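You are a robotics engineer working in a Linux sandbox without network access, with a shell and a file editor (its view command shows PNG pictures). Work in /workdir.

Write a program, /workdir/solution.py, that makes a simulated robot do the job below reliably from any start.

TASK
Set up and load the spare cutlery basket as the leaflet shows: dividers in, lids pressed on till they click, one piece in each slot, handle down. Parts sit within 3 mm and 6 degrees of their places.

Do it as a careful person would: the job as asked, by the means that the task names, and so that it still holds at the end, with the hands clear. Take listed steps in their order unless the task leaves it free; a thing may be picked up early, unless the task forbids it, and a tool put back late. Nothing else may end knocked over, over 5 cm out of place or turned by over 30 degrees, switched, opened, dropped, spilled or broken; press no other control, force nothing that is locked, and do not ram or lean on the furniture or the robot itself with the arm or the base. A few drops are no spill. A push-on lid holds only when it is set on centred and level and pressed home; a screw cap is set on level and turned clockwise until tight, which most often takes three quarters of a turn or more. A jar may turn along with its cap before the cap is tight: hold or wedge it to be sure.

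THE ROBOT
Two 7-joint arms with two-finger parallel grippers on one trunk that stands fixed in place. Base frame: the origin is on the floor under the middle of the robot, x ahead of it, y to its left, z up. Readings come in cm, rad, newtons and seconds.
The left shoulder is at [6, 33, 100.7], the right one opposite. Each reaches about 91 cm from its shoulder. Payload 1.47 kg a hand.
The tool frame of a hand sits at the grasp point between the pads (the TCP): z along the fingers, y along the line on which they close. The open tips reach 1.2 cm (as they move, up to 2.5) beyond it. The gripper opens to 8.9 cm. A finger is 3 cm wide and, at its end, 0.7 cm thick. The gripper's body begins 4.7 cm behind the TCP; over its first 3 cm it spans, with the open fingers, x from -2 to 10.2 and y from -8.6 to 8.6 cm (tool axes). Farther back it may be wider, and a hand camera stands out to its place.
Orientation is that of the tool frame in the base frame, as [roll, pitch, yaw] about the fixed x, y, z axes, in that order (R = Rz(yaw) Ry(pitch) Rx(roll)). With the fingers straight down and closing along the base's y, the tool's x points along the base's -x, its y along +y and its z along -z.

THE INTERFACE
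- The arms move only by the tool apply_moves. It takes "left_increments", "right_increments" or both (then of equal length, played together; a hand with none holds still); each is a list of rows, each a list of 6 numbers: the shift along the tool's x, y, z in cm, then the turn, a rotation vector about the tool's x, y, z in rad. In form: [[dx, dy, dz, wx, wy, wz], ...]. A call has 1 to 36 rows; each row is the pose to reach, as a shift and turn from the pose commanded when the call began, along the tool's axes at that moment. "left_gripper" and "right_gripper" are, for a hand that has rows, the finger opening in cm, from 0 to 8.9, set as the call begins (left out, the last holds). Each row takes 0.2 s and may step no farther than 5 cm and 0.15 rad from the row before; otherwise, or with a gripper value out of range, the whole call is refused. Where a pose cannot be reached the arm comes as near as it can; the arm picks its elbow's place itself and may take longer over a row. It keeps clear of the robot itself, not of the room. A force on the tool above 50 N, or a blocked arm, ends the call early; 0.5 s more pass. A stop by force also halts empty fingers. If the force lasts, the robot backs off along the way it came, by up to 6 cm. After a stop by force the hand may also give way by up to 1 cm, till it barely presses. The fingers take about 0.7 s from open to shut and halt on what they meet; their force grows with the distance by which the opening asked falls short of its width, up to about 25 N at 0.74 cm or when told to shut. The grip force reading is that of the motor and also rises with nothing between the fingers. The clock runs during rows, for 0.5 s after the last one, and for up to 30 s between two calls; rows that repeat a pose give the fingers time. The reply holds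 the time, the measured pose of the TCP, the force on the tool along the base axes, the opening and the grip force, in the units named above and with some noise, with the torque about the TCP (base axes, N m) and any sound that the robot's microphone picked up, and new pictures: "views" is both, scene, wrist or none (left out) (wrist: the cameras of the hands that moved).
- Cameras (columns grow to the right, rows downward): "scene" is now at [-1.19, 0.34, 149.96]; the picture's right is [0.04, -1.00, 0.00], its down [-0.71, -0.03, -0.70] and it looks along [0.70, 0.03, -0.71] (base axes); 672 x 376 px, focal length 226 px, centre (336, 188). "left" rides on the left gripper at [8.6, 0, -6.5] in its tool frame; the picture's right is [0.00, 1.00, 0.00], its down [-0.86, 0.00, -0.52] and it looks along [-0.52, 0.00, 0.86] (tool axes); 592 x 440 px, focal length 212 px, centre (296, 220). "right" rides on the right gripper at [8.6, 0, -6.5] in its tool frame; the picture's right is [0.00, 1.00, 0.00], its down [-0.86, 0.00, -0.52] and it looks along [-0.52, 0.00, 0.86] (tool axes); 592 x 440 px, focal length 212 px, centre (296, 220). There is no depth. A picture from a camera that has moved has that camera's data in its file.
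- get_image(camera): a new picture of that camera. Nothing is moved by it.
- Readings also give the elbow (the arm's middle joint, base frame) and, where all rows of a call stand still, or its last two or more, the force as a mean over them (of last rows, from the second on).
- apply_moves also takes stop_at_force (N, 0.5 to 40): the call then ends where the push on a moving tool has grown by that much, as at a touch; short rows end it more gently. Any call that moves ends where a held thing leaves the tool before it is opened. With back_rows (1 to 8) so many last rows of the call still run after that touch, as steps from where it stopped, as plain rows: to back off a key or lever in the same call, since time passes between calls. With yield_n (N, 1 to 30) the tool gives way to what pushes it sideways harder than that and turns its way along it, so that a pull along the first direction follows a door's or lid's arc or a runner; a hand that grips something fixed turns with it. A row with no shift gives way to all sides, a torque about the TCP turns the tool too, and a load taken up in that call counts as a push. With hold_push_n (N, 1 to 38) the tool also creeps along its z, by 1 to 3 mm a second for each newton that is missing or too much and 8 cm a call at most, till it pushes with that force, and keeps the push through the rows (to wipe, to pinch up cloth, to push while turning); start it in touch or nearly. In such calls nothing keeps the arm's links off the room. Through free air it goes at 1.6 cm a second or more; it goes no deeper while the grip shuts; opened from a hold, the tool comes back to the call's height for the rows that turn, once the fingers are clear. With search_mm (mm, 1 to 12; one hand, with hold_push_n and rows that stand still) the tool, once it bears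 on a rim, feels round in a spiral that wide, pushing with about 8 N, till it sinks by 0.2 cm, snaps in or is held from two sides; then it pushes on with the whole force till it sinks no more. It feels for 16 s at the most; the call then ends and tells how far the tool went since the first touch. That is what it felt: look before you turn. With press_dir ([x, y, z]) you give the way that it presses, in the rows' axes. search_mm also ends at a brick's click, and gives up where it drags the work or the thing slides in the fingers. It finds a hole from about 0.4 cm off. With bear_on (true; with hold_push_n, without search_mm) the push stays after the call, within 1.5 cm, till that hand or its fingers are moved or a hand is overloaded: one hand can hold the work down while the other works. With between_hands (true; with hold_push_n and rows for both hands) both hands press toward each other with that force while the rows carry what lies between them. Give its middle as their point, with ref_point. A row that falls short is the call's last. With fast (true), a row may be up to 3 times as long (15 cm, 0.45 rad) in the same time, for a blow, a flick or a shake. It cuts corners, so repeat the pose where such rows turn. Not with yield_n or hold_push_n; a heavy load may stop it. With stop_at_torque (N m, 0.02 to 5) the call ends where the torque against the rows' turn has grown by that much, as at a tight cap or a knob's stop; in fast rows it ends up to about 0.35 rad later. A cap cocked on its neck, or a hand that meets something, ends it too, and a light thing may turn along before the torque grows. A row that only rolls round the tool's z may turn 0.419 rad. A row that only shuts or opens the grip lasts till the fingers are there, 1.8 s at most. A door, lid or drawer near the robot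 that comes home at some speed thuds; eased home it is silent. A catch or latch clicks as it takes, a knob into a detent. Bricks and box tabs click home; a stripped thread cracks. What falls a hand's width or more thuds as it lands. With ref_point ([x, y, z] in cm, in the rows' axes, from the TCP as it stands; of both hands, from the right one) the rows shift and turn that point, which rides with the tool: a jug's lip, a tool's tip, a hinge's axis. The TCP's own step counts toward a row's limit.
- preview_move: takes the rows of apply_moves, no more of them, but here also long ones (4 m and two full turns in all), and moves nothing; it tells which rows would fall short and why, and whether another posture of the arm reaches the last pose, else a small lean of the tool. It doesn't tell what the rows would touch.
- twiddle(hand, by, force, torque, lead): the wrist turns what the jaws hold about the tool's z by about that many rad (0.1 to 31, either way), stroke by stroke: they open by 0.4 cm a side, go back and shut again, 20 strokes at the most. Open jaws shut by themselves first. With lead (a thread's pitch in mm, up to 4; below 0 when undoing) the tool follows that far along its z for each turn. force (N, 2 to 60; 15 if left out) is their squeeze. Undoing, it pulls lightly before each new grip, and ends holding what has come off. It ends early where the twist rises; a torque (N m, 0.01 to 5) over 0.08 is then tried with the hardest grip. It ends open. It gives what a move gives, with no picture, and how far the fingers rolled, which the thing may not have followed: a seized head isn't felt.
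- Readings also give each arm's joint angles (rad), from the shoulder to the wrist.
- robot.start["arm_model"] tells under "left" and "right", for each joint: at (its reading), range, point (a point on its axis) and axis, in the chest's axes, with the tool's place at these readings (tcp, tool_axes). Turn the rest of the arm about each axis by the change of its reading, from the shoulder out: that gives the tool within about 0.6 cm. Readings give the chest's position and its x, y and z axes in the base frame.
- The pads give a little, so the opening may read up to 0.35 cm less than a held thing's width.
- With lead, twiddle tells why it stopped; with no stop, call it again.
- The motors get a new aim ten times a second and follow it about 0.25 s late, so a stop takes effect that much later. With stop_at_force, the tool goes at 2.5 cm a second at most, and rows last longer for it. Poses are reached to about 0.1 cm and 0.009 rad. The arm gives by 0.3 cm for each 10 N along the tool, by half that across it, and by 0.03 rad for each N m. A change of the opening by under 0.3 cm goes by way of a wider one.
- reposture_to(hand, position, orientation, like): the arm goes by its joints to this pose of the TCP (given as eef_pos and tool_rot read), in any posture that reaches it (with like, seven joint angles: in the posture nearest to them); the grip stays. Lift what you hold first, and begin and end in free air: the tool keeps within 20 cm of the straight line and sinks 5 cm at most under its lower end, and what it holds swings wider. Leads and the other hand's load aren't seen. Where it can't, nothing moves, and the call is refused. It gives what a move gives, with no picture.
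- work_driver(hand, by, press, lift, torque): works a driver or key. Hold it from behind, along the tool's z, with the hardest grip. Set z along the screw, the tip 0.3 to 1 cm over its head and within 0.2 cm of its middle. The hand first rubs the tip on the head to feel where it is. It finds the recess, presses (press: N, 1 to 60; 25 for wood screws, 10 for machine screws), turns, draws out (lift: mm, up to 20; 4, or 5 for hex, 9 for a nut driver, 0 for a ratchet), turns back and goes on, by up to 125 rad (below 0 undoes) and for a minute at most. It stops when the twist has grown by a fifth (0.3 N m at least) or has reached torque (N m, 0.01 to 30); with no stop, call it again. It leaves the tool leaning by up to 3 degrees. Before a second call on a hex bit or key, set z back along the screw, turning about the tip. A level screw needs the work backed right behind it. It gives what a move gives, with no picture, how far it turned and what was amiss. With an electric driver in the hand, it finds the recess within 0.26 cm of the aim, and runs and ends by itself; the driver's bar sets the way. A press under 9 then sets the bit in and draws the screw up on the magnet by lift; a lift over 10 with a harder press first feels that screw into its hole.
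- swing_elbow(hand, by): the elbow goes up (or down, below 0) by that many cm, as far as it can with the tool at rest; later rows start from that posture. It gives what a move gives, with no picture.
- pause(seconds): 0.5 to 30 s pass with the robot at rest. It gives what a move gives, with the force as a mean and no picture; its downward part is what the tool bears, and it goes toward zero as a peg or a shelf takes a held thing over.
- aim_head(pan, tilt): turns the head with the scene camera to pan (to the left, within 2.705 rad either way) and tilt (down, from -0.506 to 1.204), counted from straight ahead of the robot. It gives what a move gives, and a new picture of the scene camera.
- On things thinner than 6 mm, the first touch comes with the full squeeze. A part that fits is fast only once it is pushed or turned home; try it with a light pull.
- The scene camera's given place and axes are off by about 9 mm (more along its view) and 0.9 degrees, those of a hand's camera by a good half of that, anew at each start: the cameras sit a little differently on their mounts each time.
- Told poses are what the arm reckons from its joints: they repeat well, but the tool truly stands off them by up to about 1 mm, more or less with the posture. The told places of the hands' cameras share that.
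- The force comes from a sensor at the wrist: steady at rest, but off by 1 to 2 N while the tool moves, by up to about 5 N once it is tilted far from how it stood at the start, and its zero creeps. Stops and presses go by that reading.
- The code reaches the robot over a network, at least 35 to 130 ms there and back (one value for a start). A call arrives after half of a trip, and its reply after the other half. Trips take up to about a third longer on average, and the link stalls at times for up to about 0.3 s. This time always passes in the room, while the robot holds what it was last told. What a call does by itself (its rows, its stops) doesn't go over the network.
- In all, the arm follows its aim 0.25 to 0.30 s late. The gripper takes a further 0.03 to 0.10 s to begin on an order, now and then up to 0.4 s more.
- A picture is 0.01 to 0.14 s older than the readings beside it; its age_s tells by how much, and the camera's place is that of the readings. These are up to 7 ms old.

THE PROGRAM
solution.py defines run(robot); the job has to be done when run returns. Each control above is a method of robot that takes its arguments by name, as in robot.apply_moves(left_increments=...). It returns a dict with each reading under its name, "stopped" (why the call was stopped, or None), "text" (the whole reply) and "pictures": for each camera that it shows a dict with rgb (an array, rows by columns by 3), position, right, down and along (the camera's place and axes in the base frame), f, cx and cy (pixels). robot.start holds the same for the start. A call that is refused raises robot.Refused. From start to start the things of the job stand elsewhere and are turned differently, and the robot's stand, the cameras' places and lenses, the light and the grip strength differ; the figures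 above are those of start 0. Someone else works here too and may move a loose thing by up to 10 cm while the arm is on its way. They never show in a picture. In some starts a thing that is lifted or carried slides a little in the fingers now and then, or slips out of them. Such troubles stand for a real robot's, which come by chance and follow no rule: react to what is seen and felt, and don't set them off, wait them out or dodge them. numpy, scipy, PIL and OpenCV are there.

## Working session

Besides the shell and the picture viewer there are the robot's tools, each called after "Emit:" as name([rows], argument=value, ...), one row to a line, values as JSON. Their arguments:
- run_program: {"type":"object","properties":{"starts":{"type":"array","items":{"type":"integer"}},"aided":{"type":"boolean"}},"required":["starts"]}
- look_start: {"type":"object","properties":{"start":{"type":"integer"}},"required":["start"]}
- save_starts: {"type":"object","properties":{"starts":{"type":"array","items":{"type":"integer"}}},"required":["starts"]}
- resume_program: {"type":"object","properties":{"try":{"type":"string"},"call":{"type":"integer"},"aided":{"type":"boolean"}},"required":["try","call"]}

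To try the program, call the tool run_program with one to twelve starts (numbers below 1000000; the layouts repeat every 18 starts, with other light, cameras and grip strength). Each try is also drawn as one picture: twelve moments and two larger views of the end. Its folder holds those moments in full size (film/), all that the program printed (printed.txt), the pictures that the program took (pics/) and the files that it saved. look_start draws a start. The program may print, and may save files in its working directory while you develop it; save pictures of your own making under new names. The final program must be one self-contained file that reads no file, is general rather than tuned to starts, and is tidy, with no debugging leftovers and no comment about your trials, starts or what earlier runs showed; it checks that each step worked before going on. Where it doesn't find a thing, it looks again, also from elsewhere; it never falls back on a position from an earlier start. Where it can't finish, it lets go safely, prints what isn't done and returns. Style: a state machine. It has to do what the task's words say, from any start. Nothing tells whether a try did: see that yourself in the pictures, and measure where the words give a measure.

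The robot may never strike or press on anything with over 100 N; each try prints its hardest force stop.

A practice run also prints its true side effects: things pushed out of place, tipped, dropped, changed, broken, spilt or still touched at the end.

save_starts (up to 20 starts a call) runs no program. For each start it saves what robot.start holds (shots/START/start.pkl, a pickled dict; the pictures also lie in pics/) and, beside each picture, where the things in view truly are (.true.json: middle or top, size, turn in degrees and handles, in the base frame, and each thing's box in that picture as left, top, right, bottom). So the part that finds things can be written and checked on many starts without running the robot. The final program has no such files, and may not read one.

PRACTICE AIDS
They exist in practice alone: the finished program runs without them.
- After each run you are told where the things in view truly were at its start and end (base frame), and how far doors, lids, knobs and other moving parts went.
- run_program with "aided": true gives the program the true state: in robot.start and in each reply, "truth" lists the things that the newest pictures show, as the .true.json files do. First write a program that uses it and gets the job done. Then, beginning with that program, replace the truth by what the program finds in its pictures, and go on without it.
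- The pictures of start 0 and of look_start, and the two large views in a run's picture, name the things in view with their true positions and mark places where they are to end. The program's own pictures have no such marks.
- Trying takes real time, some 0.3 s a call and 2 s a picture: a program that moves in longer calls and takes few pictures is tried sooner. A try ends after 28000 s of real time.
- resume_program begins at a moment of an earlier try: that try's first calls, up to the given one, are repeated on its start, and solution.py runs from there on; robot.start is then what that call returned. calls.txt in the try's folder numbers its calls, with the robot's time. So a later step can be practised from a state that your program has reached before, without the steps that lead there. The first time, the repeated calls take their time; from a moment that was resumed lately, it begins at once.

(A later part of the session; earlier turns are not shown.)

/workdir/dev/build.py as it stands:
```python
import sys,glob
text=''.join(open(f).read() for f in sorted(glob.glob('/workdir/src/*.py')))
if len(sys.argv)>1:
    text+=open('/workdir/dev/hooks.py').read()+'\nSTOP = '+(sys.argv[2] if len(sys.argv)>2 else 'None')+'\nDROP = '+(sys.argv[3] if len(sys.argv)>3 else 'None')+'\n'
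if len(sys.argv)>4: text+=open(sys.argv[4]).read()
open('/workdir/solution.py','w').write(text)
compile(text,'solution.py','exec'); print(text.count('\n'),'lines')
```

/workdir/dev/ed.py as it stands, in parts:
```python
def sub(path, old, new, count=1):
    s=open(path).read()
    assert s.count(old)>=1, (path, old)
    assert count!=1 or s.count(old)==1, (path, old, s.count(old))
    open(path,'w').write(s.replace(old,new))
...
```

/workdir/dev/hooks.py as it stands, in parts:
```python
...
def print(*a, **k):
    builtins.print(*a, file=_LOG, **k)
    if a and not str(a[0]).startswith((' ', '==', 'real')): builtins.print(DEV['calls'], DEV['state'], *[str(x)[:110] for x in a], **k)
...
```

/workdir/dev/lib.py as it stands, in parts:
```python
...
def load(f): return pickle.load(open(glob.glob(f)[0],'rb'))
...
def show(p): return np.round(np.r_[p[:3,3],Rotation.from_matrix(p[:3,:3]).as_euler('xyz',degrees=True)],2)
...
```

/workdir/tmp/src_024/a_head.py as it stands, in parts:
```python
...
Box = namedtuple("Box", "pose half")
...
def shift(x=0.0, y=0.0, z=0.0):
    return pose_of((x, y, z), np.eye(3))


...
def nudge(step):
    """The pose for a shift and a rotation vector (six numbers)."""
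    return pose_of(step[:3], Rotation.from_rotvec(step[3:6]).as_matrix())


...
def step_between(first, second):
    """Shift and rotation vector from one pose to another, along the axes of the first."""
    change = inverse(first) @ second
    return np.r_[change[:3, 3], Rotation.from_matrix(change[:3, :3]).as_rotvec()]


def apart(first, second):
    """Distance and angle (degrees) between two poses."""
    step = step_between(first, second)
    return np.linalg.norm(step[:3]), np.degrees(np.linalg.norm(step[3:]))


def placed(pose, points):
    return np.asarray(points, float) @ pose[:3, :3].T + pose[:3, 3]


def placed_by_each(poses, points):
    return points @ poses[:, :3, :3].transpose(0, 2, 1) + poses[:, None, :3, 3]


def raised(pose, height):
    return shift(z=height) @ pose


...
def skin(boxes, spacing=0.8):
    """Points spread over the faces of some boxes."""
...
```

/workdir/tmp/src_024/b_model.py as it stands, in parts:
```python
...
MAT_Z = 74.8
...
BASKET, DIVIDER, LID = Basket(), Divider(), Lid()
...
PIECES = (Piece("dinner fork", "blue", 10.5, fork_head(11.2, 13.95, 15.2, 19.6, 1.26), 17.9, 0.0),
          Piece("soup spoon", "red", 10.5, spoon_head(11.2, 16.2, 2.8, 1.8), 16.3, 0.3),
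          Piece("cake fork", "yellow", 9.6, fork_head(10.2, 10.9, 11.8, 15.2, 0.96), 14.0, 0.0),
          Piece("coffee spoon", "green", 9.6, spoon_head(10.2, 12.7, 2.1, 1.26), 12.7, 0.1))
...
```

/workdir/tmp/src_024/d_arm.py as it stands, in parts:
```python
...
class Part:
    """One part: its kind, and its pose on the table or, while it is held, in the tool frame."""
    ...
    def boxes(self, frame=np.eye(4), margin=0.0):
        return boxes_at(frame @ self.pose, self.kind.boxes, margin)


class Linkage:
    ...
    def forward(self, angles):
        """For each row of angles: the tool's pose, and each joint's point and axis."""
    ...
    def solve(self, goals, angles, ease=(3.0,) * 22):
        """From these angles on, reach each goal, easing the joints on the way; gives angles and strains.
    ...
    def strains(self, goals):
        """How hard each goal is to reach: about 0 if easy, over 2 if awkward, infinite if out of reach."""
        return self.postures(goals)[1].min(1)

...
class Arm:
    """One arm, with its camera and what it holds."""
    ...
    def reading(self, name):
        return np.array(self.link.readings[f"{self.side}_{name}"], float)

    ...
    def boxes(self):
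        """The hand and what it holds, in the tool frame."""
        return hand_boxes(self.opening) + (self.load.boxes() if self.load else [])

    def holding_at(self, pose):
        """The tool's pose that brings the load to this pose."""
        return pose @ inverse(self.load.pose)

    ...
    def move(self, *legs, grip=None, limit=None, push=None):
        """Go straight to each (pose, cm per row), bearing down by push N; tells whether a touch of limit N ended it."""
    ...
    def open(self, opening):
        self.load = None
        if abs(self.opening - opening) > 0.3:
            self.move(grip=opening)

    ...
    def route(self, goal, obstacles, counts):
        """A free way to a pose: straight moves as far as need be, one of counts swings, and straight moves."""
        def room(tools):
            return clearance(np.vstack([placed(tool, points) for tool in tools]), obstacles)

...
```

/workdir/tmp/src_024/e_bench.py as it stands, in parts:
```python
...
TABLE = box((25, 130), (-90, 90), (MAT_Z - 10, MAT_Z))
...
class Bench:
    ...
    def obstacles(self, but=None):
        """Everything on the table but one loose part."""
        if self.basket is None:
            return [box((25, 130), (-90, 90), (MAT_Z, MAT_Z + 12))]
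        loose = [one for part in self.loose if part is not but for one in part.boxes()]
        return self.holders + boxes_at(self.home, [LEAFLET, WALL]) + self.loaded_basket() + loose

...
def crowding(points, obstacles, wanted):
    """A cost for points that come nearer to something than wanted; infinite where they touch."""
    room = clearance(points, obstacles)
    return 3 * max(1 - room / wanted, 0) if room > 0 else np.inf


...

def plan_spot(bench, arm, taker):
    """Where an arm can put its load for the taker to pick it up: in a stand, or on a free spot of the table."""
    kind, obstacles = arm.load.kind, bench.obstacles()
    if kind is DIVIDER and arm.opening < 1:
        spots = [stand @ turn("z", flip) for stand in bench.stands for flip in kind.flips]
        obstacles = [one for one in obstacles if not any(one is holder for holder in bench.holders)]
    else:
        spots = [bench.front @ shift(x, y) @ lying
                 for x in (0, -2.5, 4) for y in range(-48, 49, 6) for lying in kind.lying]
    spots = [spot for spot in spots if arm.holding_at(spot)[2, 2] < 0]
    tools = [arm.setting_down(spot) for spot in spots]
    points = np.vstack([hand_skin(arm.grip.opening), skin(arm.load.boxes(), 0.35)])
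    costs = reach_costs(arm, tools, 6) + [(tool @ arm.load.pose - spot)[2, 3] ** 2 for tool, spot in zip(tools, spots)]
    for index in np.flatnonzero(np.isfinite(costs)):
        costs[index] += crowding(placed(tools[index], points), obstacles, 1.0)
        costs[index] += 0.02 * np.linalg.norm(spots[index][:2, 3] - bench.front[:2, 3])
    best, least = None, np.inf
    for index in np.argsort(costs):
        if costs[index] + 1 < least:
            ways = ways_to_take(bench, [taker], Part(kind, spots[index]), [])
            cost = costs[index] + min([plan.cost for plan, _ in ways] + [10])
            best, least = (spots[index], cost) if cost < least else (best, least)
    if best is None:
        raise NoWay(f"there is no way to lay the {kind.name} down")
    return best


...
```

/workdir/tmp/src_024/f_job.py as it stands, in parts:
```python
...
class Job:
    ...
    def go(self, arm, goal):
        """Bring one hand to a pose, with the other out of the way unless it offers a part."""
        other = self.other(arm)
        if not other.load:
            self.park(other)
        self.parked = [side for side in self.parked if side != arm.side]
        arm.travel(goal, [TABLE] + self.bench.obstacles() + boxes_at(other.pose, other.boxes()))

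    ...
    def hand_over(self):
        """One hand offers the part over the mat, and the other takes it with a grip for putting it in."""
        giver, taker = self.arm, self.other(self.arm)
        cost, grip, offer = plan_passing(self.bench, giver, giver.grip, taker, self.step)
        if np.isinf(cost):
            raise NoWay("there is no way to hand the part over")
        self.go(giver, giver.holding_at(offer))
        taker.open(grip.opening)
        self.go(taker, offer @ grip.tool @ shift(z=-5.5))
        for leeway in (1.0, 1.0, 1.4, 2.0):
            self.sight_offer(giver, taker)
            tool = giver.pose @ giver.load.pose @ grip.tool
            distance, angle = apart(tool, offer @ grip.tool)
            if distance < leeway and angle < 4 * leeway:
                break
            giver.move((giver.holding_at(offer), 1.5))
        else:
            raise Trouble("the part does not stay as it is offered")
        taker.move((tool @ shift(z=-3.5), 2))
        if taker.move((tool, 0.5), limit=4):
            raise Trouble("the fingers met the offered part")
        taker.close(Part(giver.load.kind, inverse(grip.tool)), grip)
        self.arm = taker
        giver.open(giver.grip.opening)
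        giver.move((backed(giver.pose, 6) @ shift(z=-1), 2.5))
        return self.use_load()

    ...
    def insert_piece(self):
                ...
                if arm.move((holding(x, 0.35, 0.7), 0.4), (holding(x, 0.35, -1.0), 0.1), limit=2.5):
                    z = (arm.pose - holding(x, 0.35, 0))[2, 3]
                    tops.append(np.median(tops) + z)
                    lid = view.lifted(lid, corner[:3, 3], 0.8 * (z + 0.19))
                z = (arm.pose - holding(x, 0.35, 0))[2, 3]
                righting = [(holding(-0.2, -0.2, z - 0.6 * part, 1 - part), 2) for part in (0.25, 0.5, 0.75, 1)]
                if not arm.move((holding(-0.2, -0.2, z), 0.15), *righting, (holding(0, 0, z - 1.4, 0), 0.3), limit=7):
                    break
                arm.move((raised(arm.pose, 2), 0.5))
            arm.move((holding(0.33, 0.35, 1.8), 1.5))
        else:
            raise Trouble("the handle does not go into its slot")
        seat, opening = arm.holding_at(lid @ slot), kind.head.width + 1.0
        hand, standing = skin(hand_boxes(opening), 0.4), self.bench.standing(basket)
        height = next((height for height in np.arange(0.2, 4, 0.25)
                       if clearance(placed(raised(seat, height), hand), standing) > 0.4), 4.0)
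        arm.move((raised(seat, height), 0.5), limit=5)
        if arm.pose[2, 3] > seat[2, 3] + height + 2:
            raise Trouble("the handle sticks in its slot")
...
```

```bash
cd /workdir; export OMP_NUM_THREADS=1; cat > tmp/r3.py <<'E'
import sys; sys.path.insert(0,'dev')
import lib
from lib import *
from scipy.special import ndtr
import collections
K={'divider':DIVIDER,'lid':LID,**{p.name:p for p in PIECES}}
class L: pass
def make(r):
    link=L(); link.readings=r['readings']
    arm=Arm(link,r['side']); arm.linkage.wall_y=r['wall']; arm.load=Part(K[r['kind']],r['load']); return arm
def path(arm,route):
    before,swings,after=route; poses=[arm.pose]
    def line(a,b):
        s=step_between(a,b); n=max(int(np.linalg.norm(s[:3])/2),1)
        return [a@nudge(s*(i+1)/n) for i in range(n)]
    for p in before: poses+=line(poses[-1],p)
    q=arm.linkage.solve(np.array([poses[-1]]),np.array([arm.reading('joint angles')]),ease=(0.003,)*6)[0][0]
    for p,a in swings:
        n=max(int(np.abs(a-q).max()/0.08),2)
        poses+=list(arm.linkage.forward(np.linspace(q,a,n+1))[0][1:]); q=a
    for p in after: poses+=line(poses[-1],p)
    return np.array(poses)
def measure(r,route,arm):
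    P=path(arm,route)@arm.load.pose
    pts=placed_by_each(P,skin(arm.load.kind.boxes,99))
    h=pts[:,:,2].min(1)-MAT_Z; d=pts[:,:,0].mean(1)-(r['layout'][0]-9)
    risk=ndtr(-d/(2+0.25*h))
    return h.max(),d.min(),risk.mean(),risk.sum(),len(route[1])
def load_all(): return [r for f in sorted(glob.glob('tmp/routes_*.pkl')) for r in pickle.load(open(f,'rb'))]
if __name__=='__main__':
    R=load_all(); print(len(R)); out=collections.defaultdict(list); t=time.time(); res=[]
    for r in R[::int(sys.argv[1])]:
        arm=make(r)
        try: route=arm.route(r['goal'],[Box(*b) for b in r['obstacles']],(1,3))
        except NoWay: print('noway',r['layout'],r['kind'],r['state']); continue
        m=measure(r,route,arm); out[r['state']].append(m); res.append((r['layout'],r['kind'],r['state'],r['side'],m))
    for k,v in out.items(): v=np.array(v); print(k,len(v),'hmax',np.percentile(v[:,0],[10,50,90,100]),'dmin',np.percentile(v[:,1],[0,10,50]),'risk mean %.3f'%v[:,2].mean(),'sum %.2f'%v[:,3].mean(),'swings %.1f'%v[:,4].mean())
    print('cpu',time.time()-t); pickle.dump(res,open('tmp/r3_'+sys.argv[2]+'.pkl','wb'))
E
python3 tmp/r3.py 1 base
```

```text
359
insert_divider 36 hmax [11.657 11.789 11.917 12.041] dmin [9. 9. 9.] risk mean 0.008 sum 0.09 swings 1.0
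set_lid 48 hmax [11.4 16.4 16.4 21.4] dmin [4.651 4.964 6.403] risk mean 0.018 sum 0.40 swings 1.0
hand_over 120 hmax [15.9   22.85  28.65  31.643] dmin [-1.  3.  4.] risk mean 0.050 sum 1.95 swings 1.1
insert_piece 120 hmax [17.2 17.2 22.2 22.2] dmin [2.547 4.438 6.468] risk mean 0.032 sum 1.08 swings 1.4
set_aside 35 hmax [17.2  22.2  28.85 28.95] dmin [3.417 4.126 6.552] risk mean 0.029 sum 0.99 swings 1.0
cpu 443.1888942718506
```

```bash
cd /workdir; diff -r src tmp/src_024 && echo same; python3 - <<'E'
import pickle,numpy as np,collections
res=pickle.load(open('tmp/r3_base.pkl','rb'))
for st in ('hand_over','insert_piece'):
    d=collections.defaultdict(list)
    for lay,kind,state,side,m in res:
        if state==st: d[lay[:2]].append((round(m[0]),round(m[1]),round(m[3],1)))
    print(st)
    for k,v in d.items(): print(' ',k,[tuple(float(x) if i==2 else int(x) for i,x in enumerate(t)) for t in v])
E
```

```text
same
hand_over
  (63, -5.5) [(17, 6, 0.4), (17, 6, 0.5), (29, 4, 2.2), (15, 8, 0.3), (29, 9, 1.1), (16, 3, 3.1), (17, 6, 0.8), (16, 3, 3.2), (15, 8, 0.3), (16, 3, 3.2)]
  (63, 4.5) [(7, 0, 9.1), (7, 0, 9.1), (6, 1, 8.3), (15, 8, 0.3), (29, 4, 2.1), (23, 4, 1.7), (17, 6, 0.7), (6, 9, 0.0), (15, 8, 0.2), (23, 4, 1.1)]
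  (58, -0.5) [(17, 6, 0.4), (23, 4, 0.8), (29, 4, 1.9), (25, -1, 20.7), (29, 4, 2.1), (23, 4, 1.8), (23, 4, 1.4), (16, 3, 3.8), (24, -1, 4.6), (23, 4, 0.9)]
  (53, -0.5) [(17, 6, 0.4), (23, 4, 0.8), (29, 4, 1.9), (24, 9, 1.1), (29, 4, 2.1), (23, 4, 1.9), (23, 4, 1.4), (23, 4, 1.2), (19, 3, 3.6), (23, 4, 0.9)]
  (53, -5.5) [(17, 6, 0.4), (23, 4, 0.8), (29, 4, 2.0), (19, 3, 1.2), (29, 4, 2.2), (23, 4, 1.8), (23, 4, 1.4), (23, 4, 1.1), (19, 3, 3.7), (23, 4, 0.9)]
  (48, 4.5) [(17, 6, 0.4), (23, 4, 0.7), (29, 4, 1.8), (32, -1, 5.4), (29, 4, 2.0), (17, 9, 0.2), (23, 4, 1.5), (23, 4, 1.1), (16, 9, 0.7), (23, 4, 0.9)]
  (48, -10.5) [(17, 6, 0.2), (23, 4, 0.8), (29, 4, 2.0), (19, 3, 1.4), (29, 4, 2.3), (23, 4, 1.8), (23, 4, 1.3), (16, 3, 4.3), (19, 3, 1.6), (16, 9, 0.4)]
  (48, -15.5) [(17, 6, 0.2), (23, 4, 0.8), (29, 4, 2.1), (24, 9, 0.9), (29, 9, 1.0), (23, 9, 0.6), (17, 9, 0.5), (16, 3, 3.7), (14, 1, 7.7), (16, 3, 3.7)]
  (48, -0.5) [(17, 6, 0.4), (23, 4, 0.7), (29, 4, 1.9), (24, 9, 1.0), (29, 4, 2.1), (17, 9, 0.2), (23, 4, 1.4), (23, 4, 1.0), (16, 9, 0.8), (23, 4, 0.9)]
  (48, -5.5) [(17, 6, 0.4), (23, 4, 0.8), (29, 4, 1.9), (24, 9, 0.9), (29, 4, 2.2), (23, 4, 1.8), (23, 4, 1.3), (23, 4, 1.0), (32, -1, 6.3), (23, 4, 0.8)]
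  (43, -5.5) [(17, 6, 0.2), (23, 4, 0.8), (29, 4, 1.9), (22, 8, 3.6), (29, 4, 2.2), (17, 9, 0.0), (23, 4, 1.3), (23, 4, 0.9), (32, -1, 6.9), (23, 4, 0.8)]
  (43, -0.5) [(17, 6, 0.4), (23, 4, 0.7), (29, 4, 1.8), (26, -1, 3.8), (29, 4, 2.1), (17, 9, 0.0), (23, 4, 1.4), (23, 4, 1.0), (20, 3, 7.6), (23, 4, 0.8)]
insert_piece
  (63, -5.5) [(22, 8, 0.9), (22, 8, 0.9), (17, 8, 0.6), (20, 8, 1.8), (22, 8, 0.9), (17, 8, 0.5), (17, 7, 1.0), (17, 8, 0.2), (18, 8, 1.3), (17, 8, 0.2)]
  (63, 4.5) [(22, 6, 1.4), (22, 5, 1.6), (22, 6, 1.4), (17, 8, 1.3), (17, 8, 0.6), (22, 7, 1.1), (22, 6, 1.3), (22, 8, 0.5), (19, 7, 1.3), (22, 7, 1.0)]
  (58, -0.5) [(17, 7, 0.7), (22, 7, 0.9), (17, 7, 0.7), (15, 7, 0.9), (17, 7, 0.7), (22, 6, 1.4), (22, 6, 1.5), (17, 8, 0.6), (17, 9, 0.8), (22, 7, 1.1)]
  (53, -0.5) [(22, 6, 1.1), (22, 6, 1.1), (17, 6, 0.8), (14, 9, 0.3), (17, 6, 0.8), (22, 4, 1.3), (22, 4, 1.3), (17, 6, 1.1), (17, 9, 0.8), (17, 6, 1.1)]
  (53, -5.5) [(22, 7, 0.9), (22, 7, 0.9), (17, 7, 0.7), (17, 10, 0.6), (17, 7, 0.7), (17, 5, 1.4), (22, 5, 1.3), (17, 7, 0.9), (14, 9, 0.5), (17, 6, 1.1)]
  (48, 4.5) [(22, 6, 1.4), (22, 6, 1.4), (17, 5, 1.1), (17, 9, 0.6), (17, 5, 1.1), (17, 6, 1.1), (17, 3, 2.0), (17, 5, 1.5), (17, 8, 0.7), (17, 5, 1.5)]
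  (48, -10.5) [(22, 7, 0.8), (22, 7, 0.9), (17, 7, 0.6), (17, 10, 0.7), (17, 7, 0.6), (17, 4, 1.9), (17, 4, 2.2), (17, 6, 0.7), (17, 9, 0.4), (17, 3, 2.1)]
  (48, -15.5) [(22, 8, 0.8), (22, 8, 0.8), (17, 7, 0.5), (17, 10, 0.8), (17, 7, 0.6), (22, 7, 1.0), (17, 3, 2.5), (17, 6, 0.4), (17, 9, 0.4), (17, 6, 0.4)]
  (48, -0.5) [(22, 6, 1.2), (22, 6, 1.2), (17, 6, 0.9), (17, 9, 0.7), (17, 6, 0.9), (17, 7, 0.8), (17, 3, 2.2), (17, 5, 1.5), (17, 9, 0.8), (17, 5, 1.5)]
  (48, -5.5) [(22, 6, 1.0), (22, 6, 1.0), (17, 7, 0.7), (17, 10, 0.6), (17, 7, 0.7), (17, 4, 2.2), (17, 4, 2.3), (17, 6, 1.4), (17, 9, 0.8), (17, 6, 1.4)]
  (43, -5.5) [(22, 6, 1.0), (22, 6, 1.0), (17, 6, 0.7), (17, 7, 2.2), (17, 6, 0.7), (17, 6, 0.8), (17, 3, 2.8), (17, 5, 1.8), (17, 8, 0.7), (17, 5, 1.8)]
  (43, -0.5) [(22, 5, 1.3), (22, 5, 1.3), (17, 6, 0.9), (20, 9, 0.9), (17, 6, 0.9), (17, 6, 0.8), (17, 3, 2.7), (17, 4, 1.8), (17, 7, 1.3), (17, 4, 1.8)]
```

```bash
cd /workdir; export OMP_NUM_THREADS=1; cat > tmp/r4.py <<'E'
import sys; sys.path.insert(0,'tmp'); sys.path.insert(0,'dev')
from r3 import *
R=[r for r in load_all() if r['state']=='hand_over']
def advance(arm,route):
    before,swings,after=route
    pose=after[-1] if after else swings[-1][0]; q=swings[-1][1]
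    if after: q=arm.linkage.solve(np.array([pose]),np.array([q]),ease=(0.003,)*6)[0][0]
    rd=dict(arm.link.readings); s=arm.side
    rd[s+'_eef_pos']=pose[:3,3]; rd[s+'_tool_rot']=Rotation.from_matrix(pose[:3,:3]).as_euler('xyz'); rd[s+'_joint angles']=q
    arm.link.readings=rd
for r in R[int(sys.argv[1])::int(sys.argv[2])]:
    obs=[Box(*b) for b in r['obstacles']]; arm=make(r); goal=r['goal']
    base=measure(r,arm.route(goal,obs,(1,3)),arm)
    s=show(arm.pose@arm.load.pose); g=show(goal@arm.load.pose)
    line=f"{r['layout'][:2]} {r['kind'][:6]} {r['side'][0]} y {s[1]:.0f}->{g[1]:.0f} yaw {s[5]:.0f}->{g[5]:.0f} base h{base[0]:.0f} d{base[1]:.0f} r{base[3]:.1f} |"
    for f in (1.0,0.7):
        arm=make(r); via=shift(y=f*(arm.pose[1,3]-goal[1,3]))@goal
        st=arm.linkage.strains(np.array([via,goal]))
        try:
            r1=arm.route(via,obs,(1,3)); m1=measure(r,r1,arm); advance(arm,r1)
            m2=measure(r,arm.route(goal,obs,(1,3)),arm)
            line+=f" st {st[0]:.1f}/{st[1]:.1f} h{m1[0]:.0f},{m2[0]:.0f} d{m1[1]:.0f},{m2[1]:.0f} r{m1[3]+m2[3]:.1f} |"
        except NoWay: line+=f" st {st[0]:.1f} noway |"
    print(line,flush=True)
E
(python3 tmp/r4.py 0 6 > tmp/r4a.txt & python3 tmp/r4.py 3 6 > tmp/r4b.txt; wait); cat tmp/r4a.txt tmp/r4b.txt
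```

```text
(63, -5.5) dinner l y 36->-2 yaw -0->-90 base h17 d6 r0.4 | st 0.0/0.0 h12,12 d9,9 r0.2 | st 0.0/0.0 h12,7 d9,9 r0.1 |
(63, -5.5) cake f r y -28->-26 yaw 0->90 base h17 d6 r0.8 | st 0.1/0.1 h17,7 d9,9 r0.4 | st 0.1/0.1 h17,7 d6,9 r0.8 |
(63, 4.5) soup s r y -4->-4 yaw -90->90 base h6 d1 r8.3 | st 0.0/0.0 h6,6 d0,9 r8.4 | st 0.0/0.0 h6,6 d0,9 r8.6 |
(63, 4.5) coffee l y 6->4 yaw -90->-90 base h15 d8 r0.2 | st 0.2/0.2 h15,15 d8,9 r0.4 | st 0.2/0.2 h15,15 d8,9 r0.4 |
(58, -0.5) soup s l y 22->-4 yaw -0->-90 base h29 d4 r2.1 | st 0.0/0.0 h16,11 d9,9 r0.5 | st 0.0/0.0 h23,6 d4,9 r1.7 |
(53, -0.5) dinner l y 41->-4 yaw -0->-90 base h17 d6 r0.4 | st 0.1/0.0 h12,17 d9,9 r0.6 | st 0.1/0.0 h12,12 d9,9 r0.2 |
(53, -0.5) cake f r y -23->2 yaw -0->90 base h23 d4 r1.4 | st 0.1/0.0 h17,12 d9,9 r0.6 | st 0.0/0.0 h17,7 d9,9 r0.5 |
(53, -5.5) soup s l y 22->-8 yaw -0->-90 base h29 d4 r2.0 | st 0.0/0.0 h7,11 d9,9 r0.1 | st 0.0/0.0 h17,6 d6,9 r0.7 |
(53, -5.5) coffee l y -7->0 yaw 90->-60 base h19 d3 r3.7 | st 0.1/0.1 h19,14 d3,9 r3.8 | st 0.1/0.1 h19,14 d3,9 r3.8 |
(48, 4.5) soup s l y 27->2 yaw -0->-90 base h29 d4 r2.0 | st 0.1/0.0 h16,11 d9,9 r0.5 | st 0.1/0.0 h23,6 d4,9 r1.6 |
(48, -10.5) dinner l y 31->-14 yaw -0->-90 base h17 d6 r0.2 | st 0.1/0.0 h12,17 d9,9 r0.6 | st 0.0/0.0 h12,12 d9,9 r0.2 |
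(48, -10.5) cake f r y -33->-8 yaw -0->90 base h23 d4 r1.3 | st 0.1/0.0 h17,12 d9,9 r0.6 | st 0.1/0.0 h17,7 d9,9 r0.5 |
(48, -15.5) soup s l y 12->-18 yaw -0->-90 base h29 d4 r2.1 | st 0.0/0.0 h7,11 d9,9 r0.1 | st 0.0/0.0 h17,7 d6,9 r0.8 |
(48, -15.5) coffee l y -17->-17 yaw 90->-90 base h14 d1 r7.7 | st 0.1/0.1 h14,14 d0,9 r7.7 | st 0.1/0.1 h14,14 d0,9 r7.7 |
(48, -0.5) soup s l y 22->-4 yaw -0->-90 base h29 d4 r2.1 | st 0.1/0.0 h16,11 d9,9 r0.5 | st 0.0/0.0 h23,6 d4,9 r1.7 |
(48, -5.5) dinner l y 36->-8 yaw -0->-90 base h17 d6 r0.4 | st 0.1/0.0 h12,17 d9,9 r0.6 | st 0.1/0.0 h12,12 d9,9 r0.2 |
(48, -5.5) cake f r y -28->-2 yaw -0->90 base h23 d4 r1.3 | st 0.1/0.0 h17,12 d9,9 r0.6 | st 0.1/0.0 h17,7 d9,9 r0.5 |
(43, -5.5) soup s l y 22->-8 yaw -0->-90 base h29 d4 r1.9 | st 0.1/0.0 h11,11 d9,9 r0.2 | st 0.0/0.0 h17,6 d6,9 r0.7 |
(43, -5.5) coffee l y -7->-8 yaw 90->-60 base h32 d-1 r6.9 | st 0.2/0.1 h19,14 d3,9 r3.9 | st 0.1/0.1 h32,14 d-1,9 r6.2 |
(43, -0.5) soup s l y 22->-4 yaw -0->-90 base h29 d4 r2.1 | st 0.1/0.0 h16,11 d9,9 r0.5 | st 0.0/0.0 h29,6 d9,9 r1.2 |
(63, -5.5) soup s l y -8->-6 yaw -90->-90 base h15 d8 r0.3 | st 0.2/0.2 h15,15 d8,9 r0.5 | st 0.2/0.2 h15,15 d8,9 r0.5 |
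(63, -5.5) coffee l y 5->-8 yaw 90->-90 base h16 d3 r3.2 | st 0.1/0.0 h16,6 d3,9 r3.9 | st 0.1/0.0 h16,6 d3,9 r3.8 |
(63, 4.5) cake f r y -14->8 yaw 0->90 base h23 d4 r1.7 | st 0.1/0.0 h23,12 d9,9 r0.6 | st 0.1/0.0 h23,7 d9,9 r0.5 |
(58, -0.5) dinner l y 37->-4 yaw -0->-90 base h23 d4 r0.8 | st 0.1/0.0 h17,12 d6,9 r0.5 | st 0.0/0.0 h17,12 d6,9 r0.5 |
(58, -0.5) coffee l y 10->-4 yaw 90->-90 base h16 d3 r3.8 | st 0.1/0.1 h16,6 d9,9 r0.8 | st 0.1/0.1 h16,6 d3,9 r4.7 |
(53, -0.5) soup s r y -3->2 yaw -90->60 base h24 d9 r1.1 | st 0.1/0.1 h24,14 d9,10 r1.0 | st 0.1/0.1 h24,14 d9,10 r1.0 |
(53, -0.5) coffee r y -36->2 yaw -0->90 base h23 d4 r0.9 | st 0.1/0.0 h11,11 d9,9 r0.4 | st 0.1/0.0 h11,11 d9,9 r0.3 |
(53, -5.5) cake f r y -24->-2 yaw 0->90 base h23 d4 r1.8 | st 0.1/0.1 h23,12 d9,9 r0.6 | st 0.1/0.1 h23,7 d9,9 r0.5 |
(48, 4.5) dinner l y 42->2 yaw -0->-90 base h23 d4 r0.7 | st 0.1/0.0 h17,12 d6,9 r0.6 | st 0.1/0.0 h17,12 d6,9 r0.5 |
(48, 4.5) coffee r y -27->8 yaw -0->90 base h23 d4 r1.1 | st 0.1/0.0 h11,11 d9,9 r0.3 | st 0.0/0.0 h16,11 d9,9 r0.5 |
(48, -10.5) soup s l y -13->-5 yaw -90->-60 base h19 d3 r1.4 | st 0.0/0.1 h19,14 d9,10 r0.7 | st 0.1/0.1 h19,14 d9,10 r0.7 |
(48, -10.5) coffee r y -46->-31 yaw -0->108 base h16 d9 r0.4 | st 0.1/0.1 h11,6 d9,9 r0.2 | st 0.1/0.1 h11,6 d9,9 r0.2 |
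(48, -15.5) cake f r y -34->-36 yaw 0->108 base h23 d9 r0.6 | st 0.1/0.1 h23,7 d9,9 r0.6 | st 0.1/0.1 h23,7 d9,9 r0.6 |
(48, -0.5) dinner l y 37->-4 yaw -0->-90 base h23 d4 r0.7 | st 0.1/0.0 h17,12 d6,9 r0.6 | st 0.1/0.0 h17,12 d6,9 r0.5 |
(48, -0.5) coffee r y -32->2 yaw -0->90 base h23 d4 r1.0 | st 0.1/0.0 h11,11 d9,9 r0.2 | st 0.1/0.0 h16,11 d9,9 r0.5 |
(48, -5.5) soup s l y -8->-8 yaw -90->-60 base h24 d9 r0.9 | st 0.1/0.1 h24,14 d9,10 r1.0 | st 0.1/0.1 h24,14 d9,10 r0.9 |
(48, -5.5) coffee r y -42->-2 yaw -0->90 base h23 d4 r0.8 | st 0.1/0.0 h11,11 d9,9 r0.4 | st 0.1/0.0 h11,11 d9,9 r0.2 |
(43, -5.5) cake f l y -24->-8 yaw 0->-90 base h17 d9 r0.0 | st 0.0/0.1 h12,7 d9,9 r0.2 | st 0.0/0.1 h12,7 d9,9 r0.2 |
(43, -0.5) dinner l y 37->-4 yaw -0->-90 base h23 d4 r0.7 | st 0.1/0.0 h17,17 d6,9 r0.9 | st 0.1/0.0 h17,12 d6,9 r0.4 |
(43, -0.5) coffee r y -32->2 yaw -0->90 base h23 d4 r1.0 | st 0.1/0.0 h11,11 d9,9 r0.4 | st 0.1/0.0 h16,11 d9,9 r0.5 |
```

```bash
cd /workdir; export OMP_NUM_THREADS=1; cat dev/ed.py; python3 - <<'E'
import sys; sys.path.insert(0,'dev')
from ed import *
sub(E,'''def plan_spot(bench, arm, taker):''','''def plan_turning(bench, arm, goal):
    """Where a load can be turned on its way to a goal, so that it is carried low: at the side, if there is room."""
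    beside = shift(y=arm.pose[1, 3] - goal[1, 3]) @ goal
    crowded = crowding(placed(beside, skin(arm.boxes(), 1.5)), [TABLE] + bench.obstacles(), 3.0)
    fit = apart(beside, goal)[0] > 8 and not crowded and arm.linkage.strains(np.array([beside]))[0] < 1
    return beside if fit else None


def plan_spot(bench, arm, taker):''')
sub(F,'''        self.go(giver, giver.holding_at(offer))
        taker.open''','''        turning = plan_turning(self.bench, giver, giver.holding_at(offer))
        if turning is not None:
            with suppress(NoWay):
                self.go(giver, turning)
        self.go(giver, giver.holding_at(offer))
        taker.open''')
sub(F,'''                arm.move((raised(arm.pose, 2), 0.5))
''','''                arm.move((raised(arm.pose, 2), 0.5))
                arm.twists.clear()
''')
E
diff -r src tmp/src_024; cat tmp/fk3.py | head -30; time REAL=1 python3 tmp/fk3.py 2>&1 | tail
```

```text
def sub(path, old, new, count=1):
    s=open(path).read()
    assert s.count(old)>=1, (path, old)
    assert count!=1 or s.count(old)==1, (path, old, s.count(old))
    open(path,'w').write(s.replace(old,new))
def between(path, start, end, new):
    s=open(path).read()
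    i=s.index(start); j=s.index(end,i) if end else len(s)
    open(path,'w').write(s[:i]+new+s[j:])
A,B,C,D,E,F,H=['/workdir/'+x for x in ('src/a_head.py','src/b_model.py','src/c_vision.py','src/d_arm.py','src/e_bench.py','src/f_job.py','dev/hooks.py')]
diff -r src/e_bench.py tmp/src_024/e_bench.py
214,221d213
< def plan_turning(bench, arm, goal):
<     """Where a load can be turned on its way to a goal, so that it is carried low: at the side, if there is room."""
<     beside = shift(y=arm.pose[1, 3] - goal[1, 3]) @ goal
<     crowded = crowding(placed(beside, skin(arm.boxes(), 1.5)), [TABLE] + bench.obstacles(), 3.0)
<     fit = apart(beside, goal)[0] > 8 and not crowded and arm.linkage.strains(np.array([beside]))[0] < 1
<     return beside if fit else None
< 
< 
diff -r src/f_job.py tmp/src_024/f_job.py
297,300d296
<         turning = plan_turning(self.bench, giver, giver.holding_at(offer))
<         if turning is not None:
<             with suppress(NoWay):
<                 self.go(giver, turning)
464d459
<                 arm.twists.clear()
import sys; sys.path.insert(0,'dev')
import fake, lib
from lib import *
G=lib.__dict__
G['STEPS']=[s for s in STEPS if s.label in ('divider 1','lid 2', 'lid 3', 'soup spoon 1', 'cake fork 1')]
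fake.simulate(53,-0.5,1)
The basket is set up and loaded.
(53, -0.5, 1) t 406 calls 168 cpu 43 worst 0.3 l0(3.0) l0(3.1) r0(3.1) l5(5.9) l0(0.4) r0(3.7)
real	0m42.679s
user	0m42.358s
sys	0m0.615s
```

```bash
cd /workdir; export OMP_NUM_THREADS=1; cat > tmp/r5.py <<'E'
import sys; sys.path.insert(0,'tmp'); sys.path.insert(0,'dev')
from r3 import *
R=[r for r in load_all() if r['state']=='hand_over']
c=collections.Counter()
for r in R:
    class B:
        def obstacles(s): return [Box(*b) for b in r['obstacles']]
    arm=make(r); t=plan_turning(B(),arm,r['goal']); far=abs(arm.pose[1,3]-r['goal'][1,3])>8
    c[(r['kind'],bool(far),t is not None)]+=1
print(sorted(c.items()))
E
python3 tmp/r5.py; python3 dev/build.py dev None None; rm -rf tmp/src_025; cp -r src tmp/src_025
```

```text
[(('cake fork', False, False), 3), (('cake fork', True, True), 21), (('coffee spoon', False, False), 12), (('coffee spoon', True, True), 24), (('dinner fork', False, False), 2), (('dinner fork', True, True), 22), (('soup spoon', False, False), 10), (('soup spoon', True, True), 26)]
2297 lines
```

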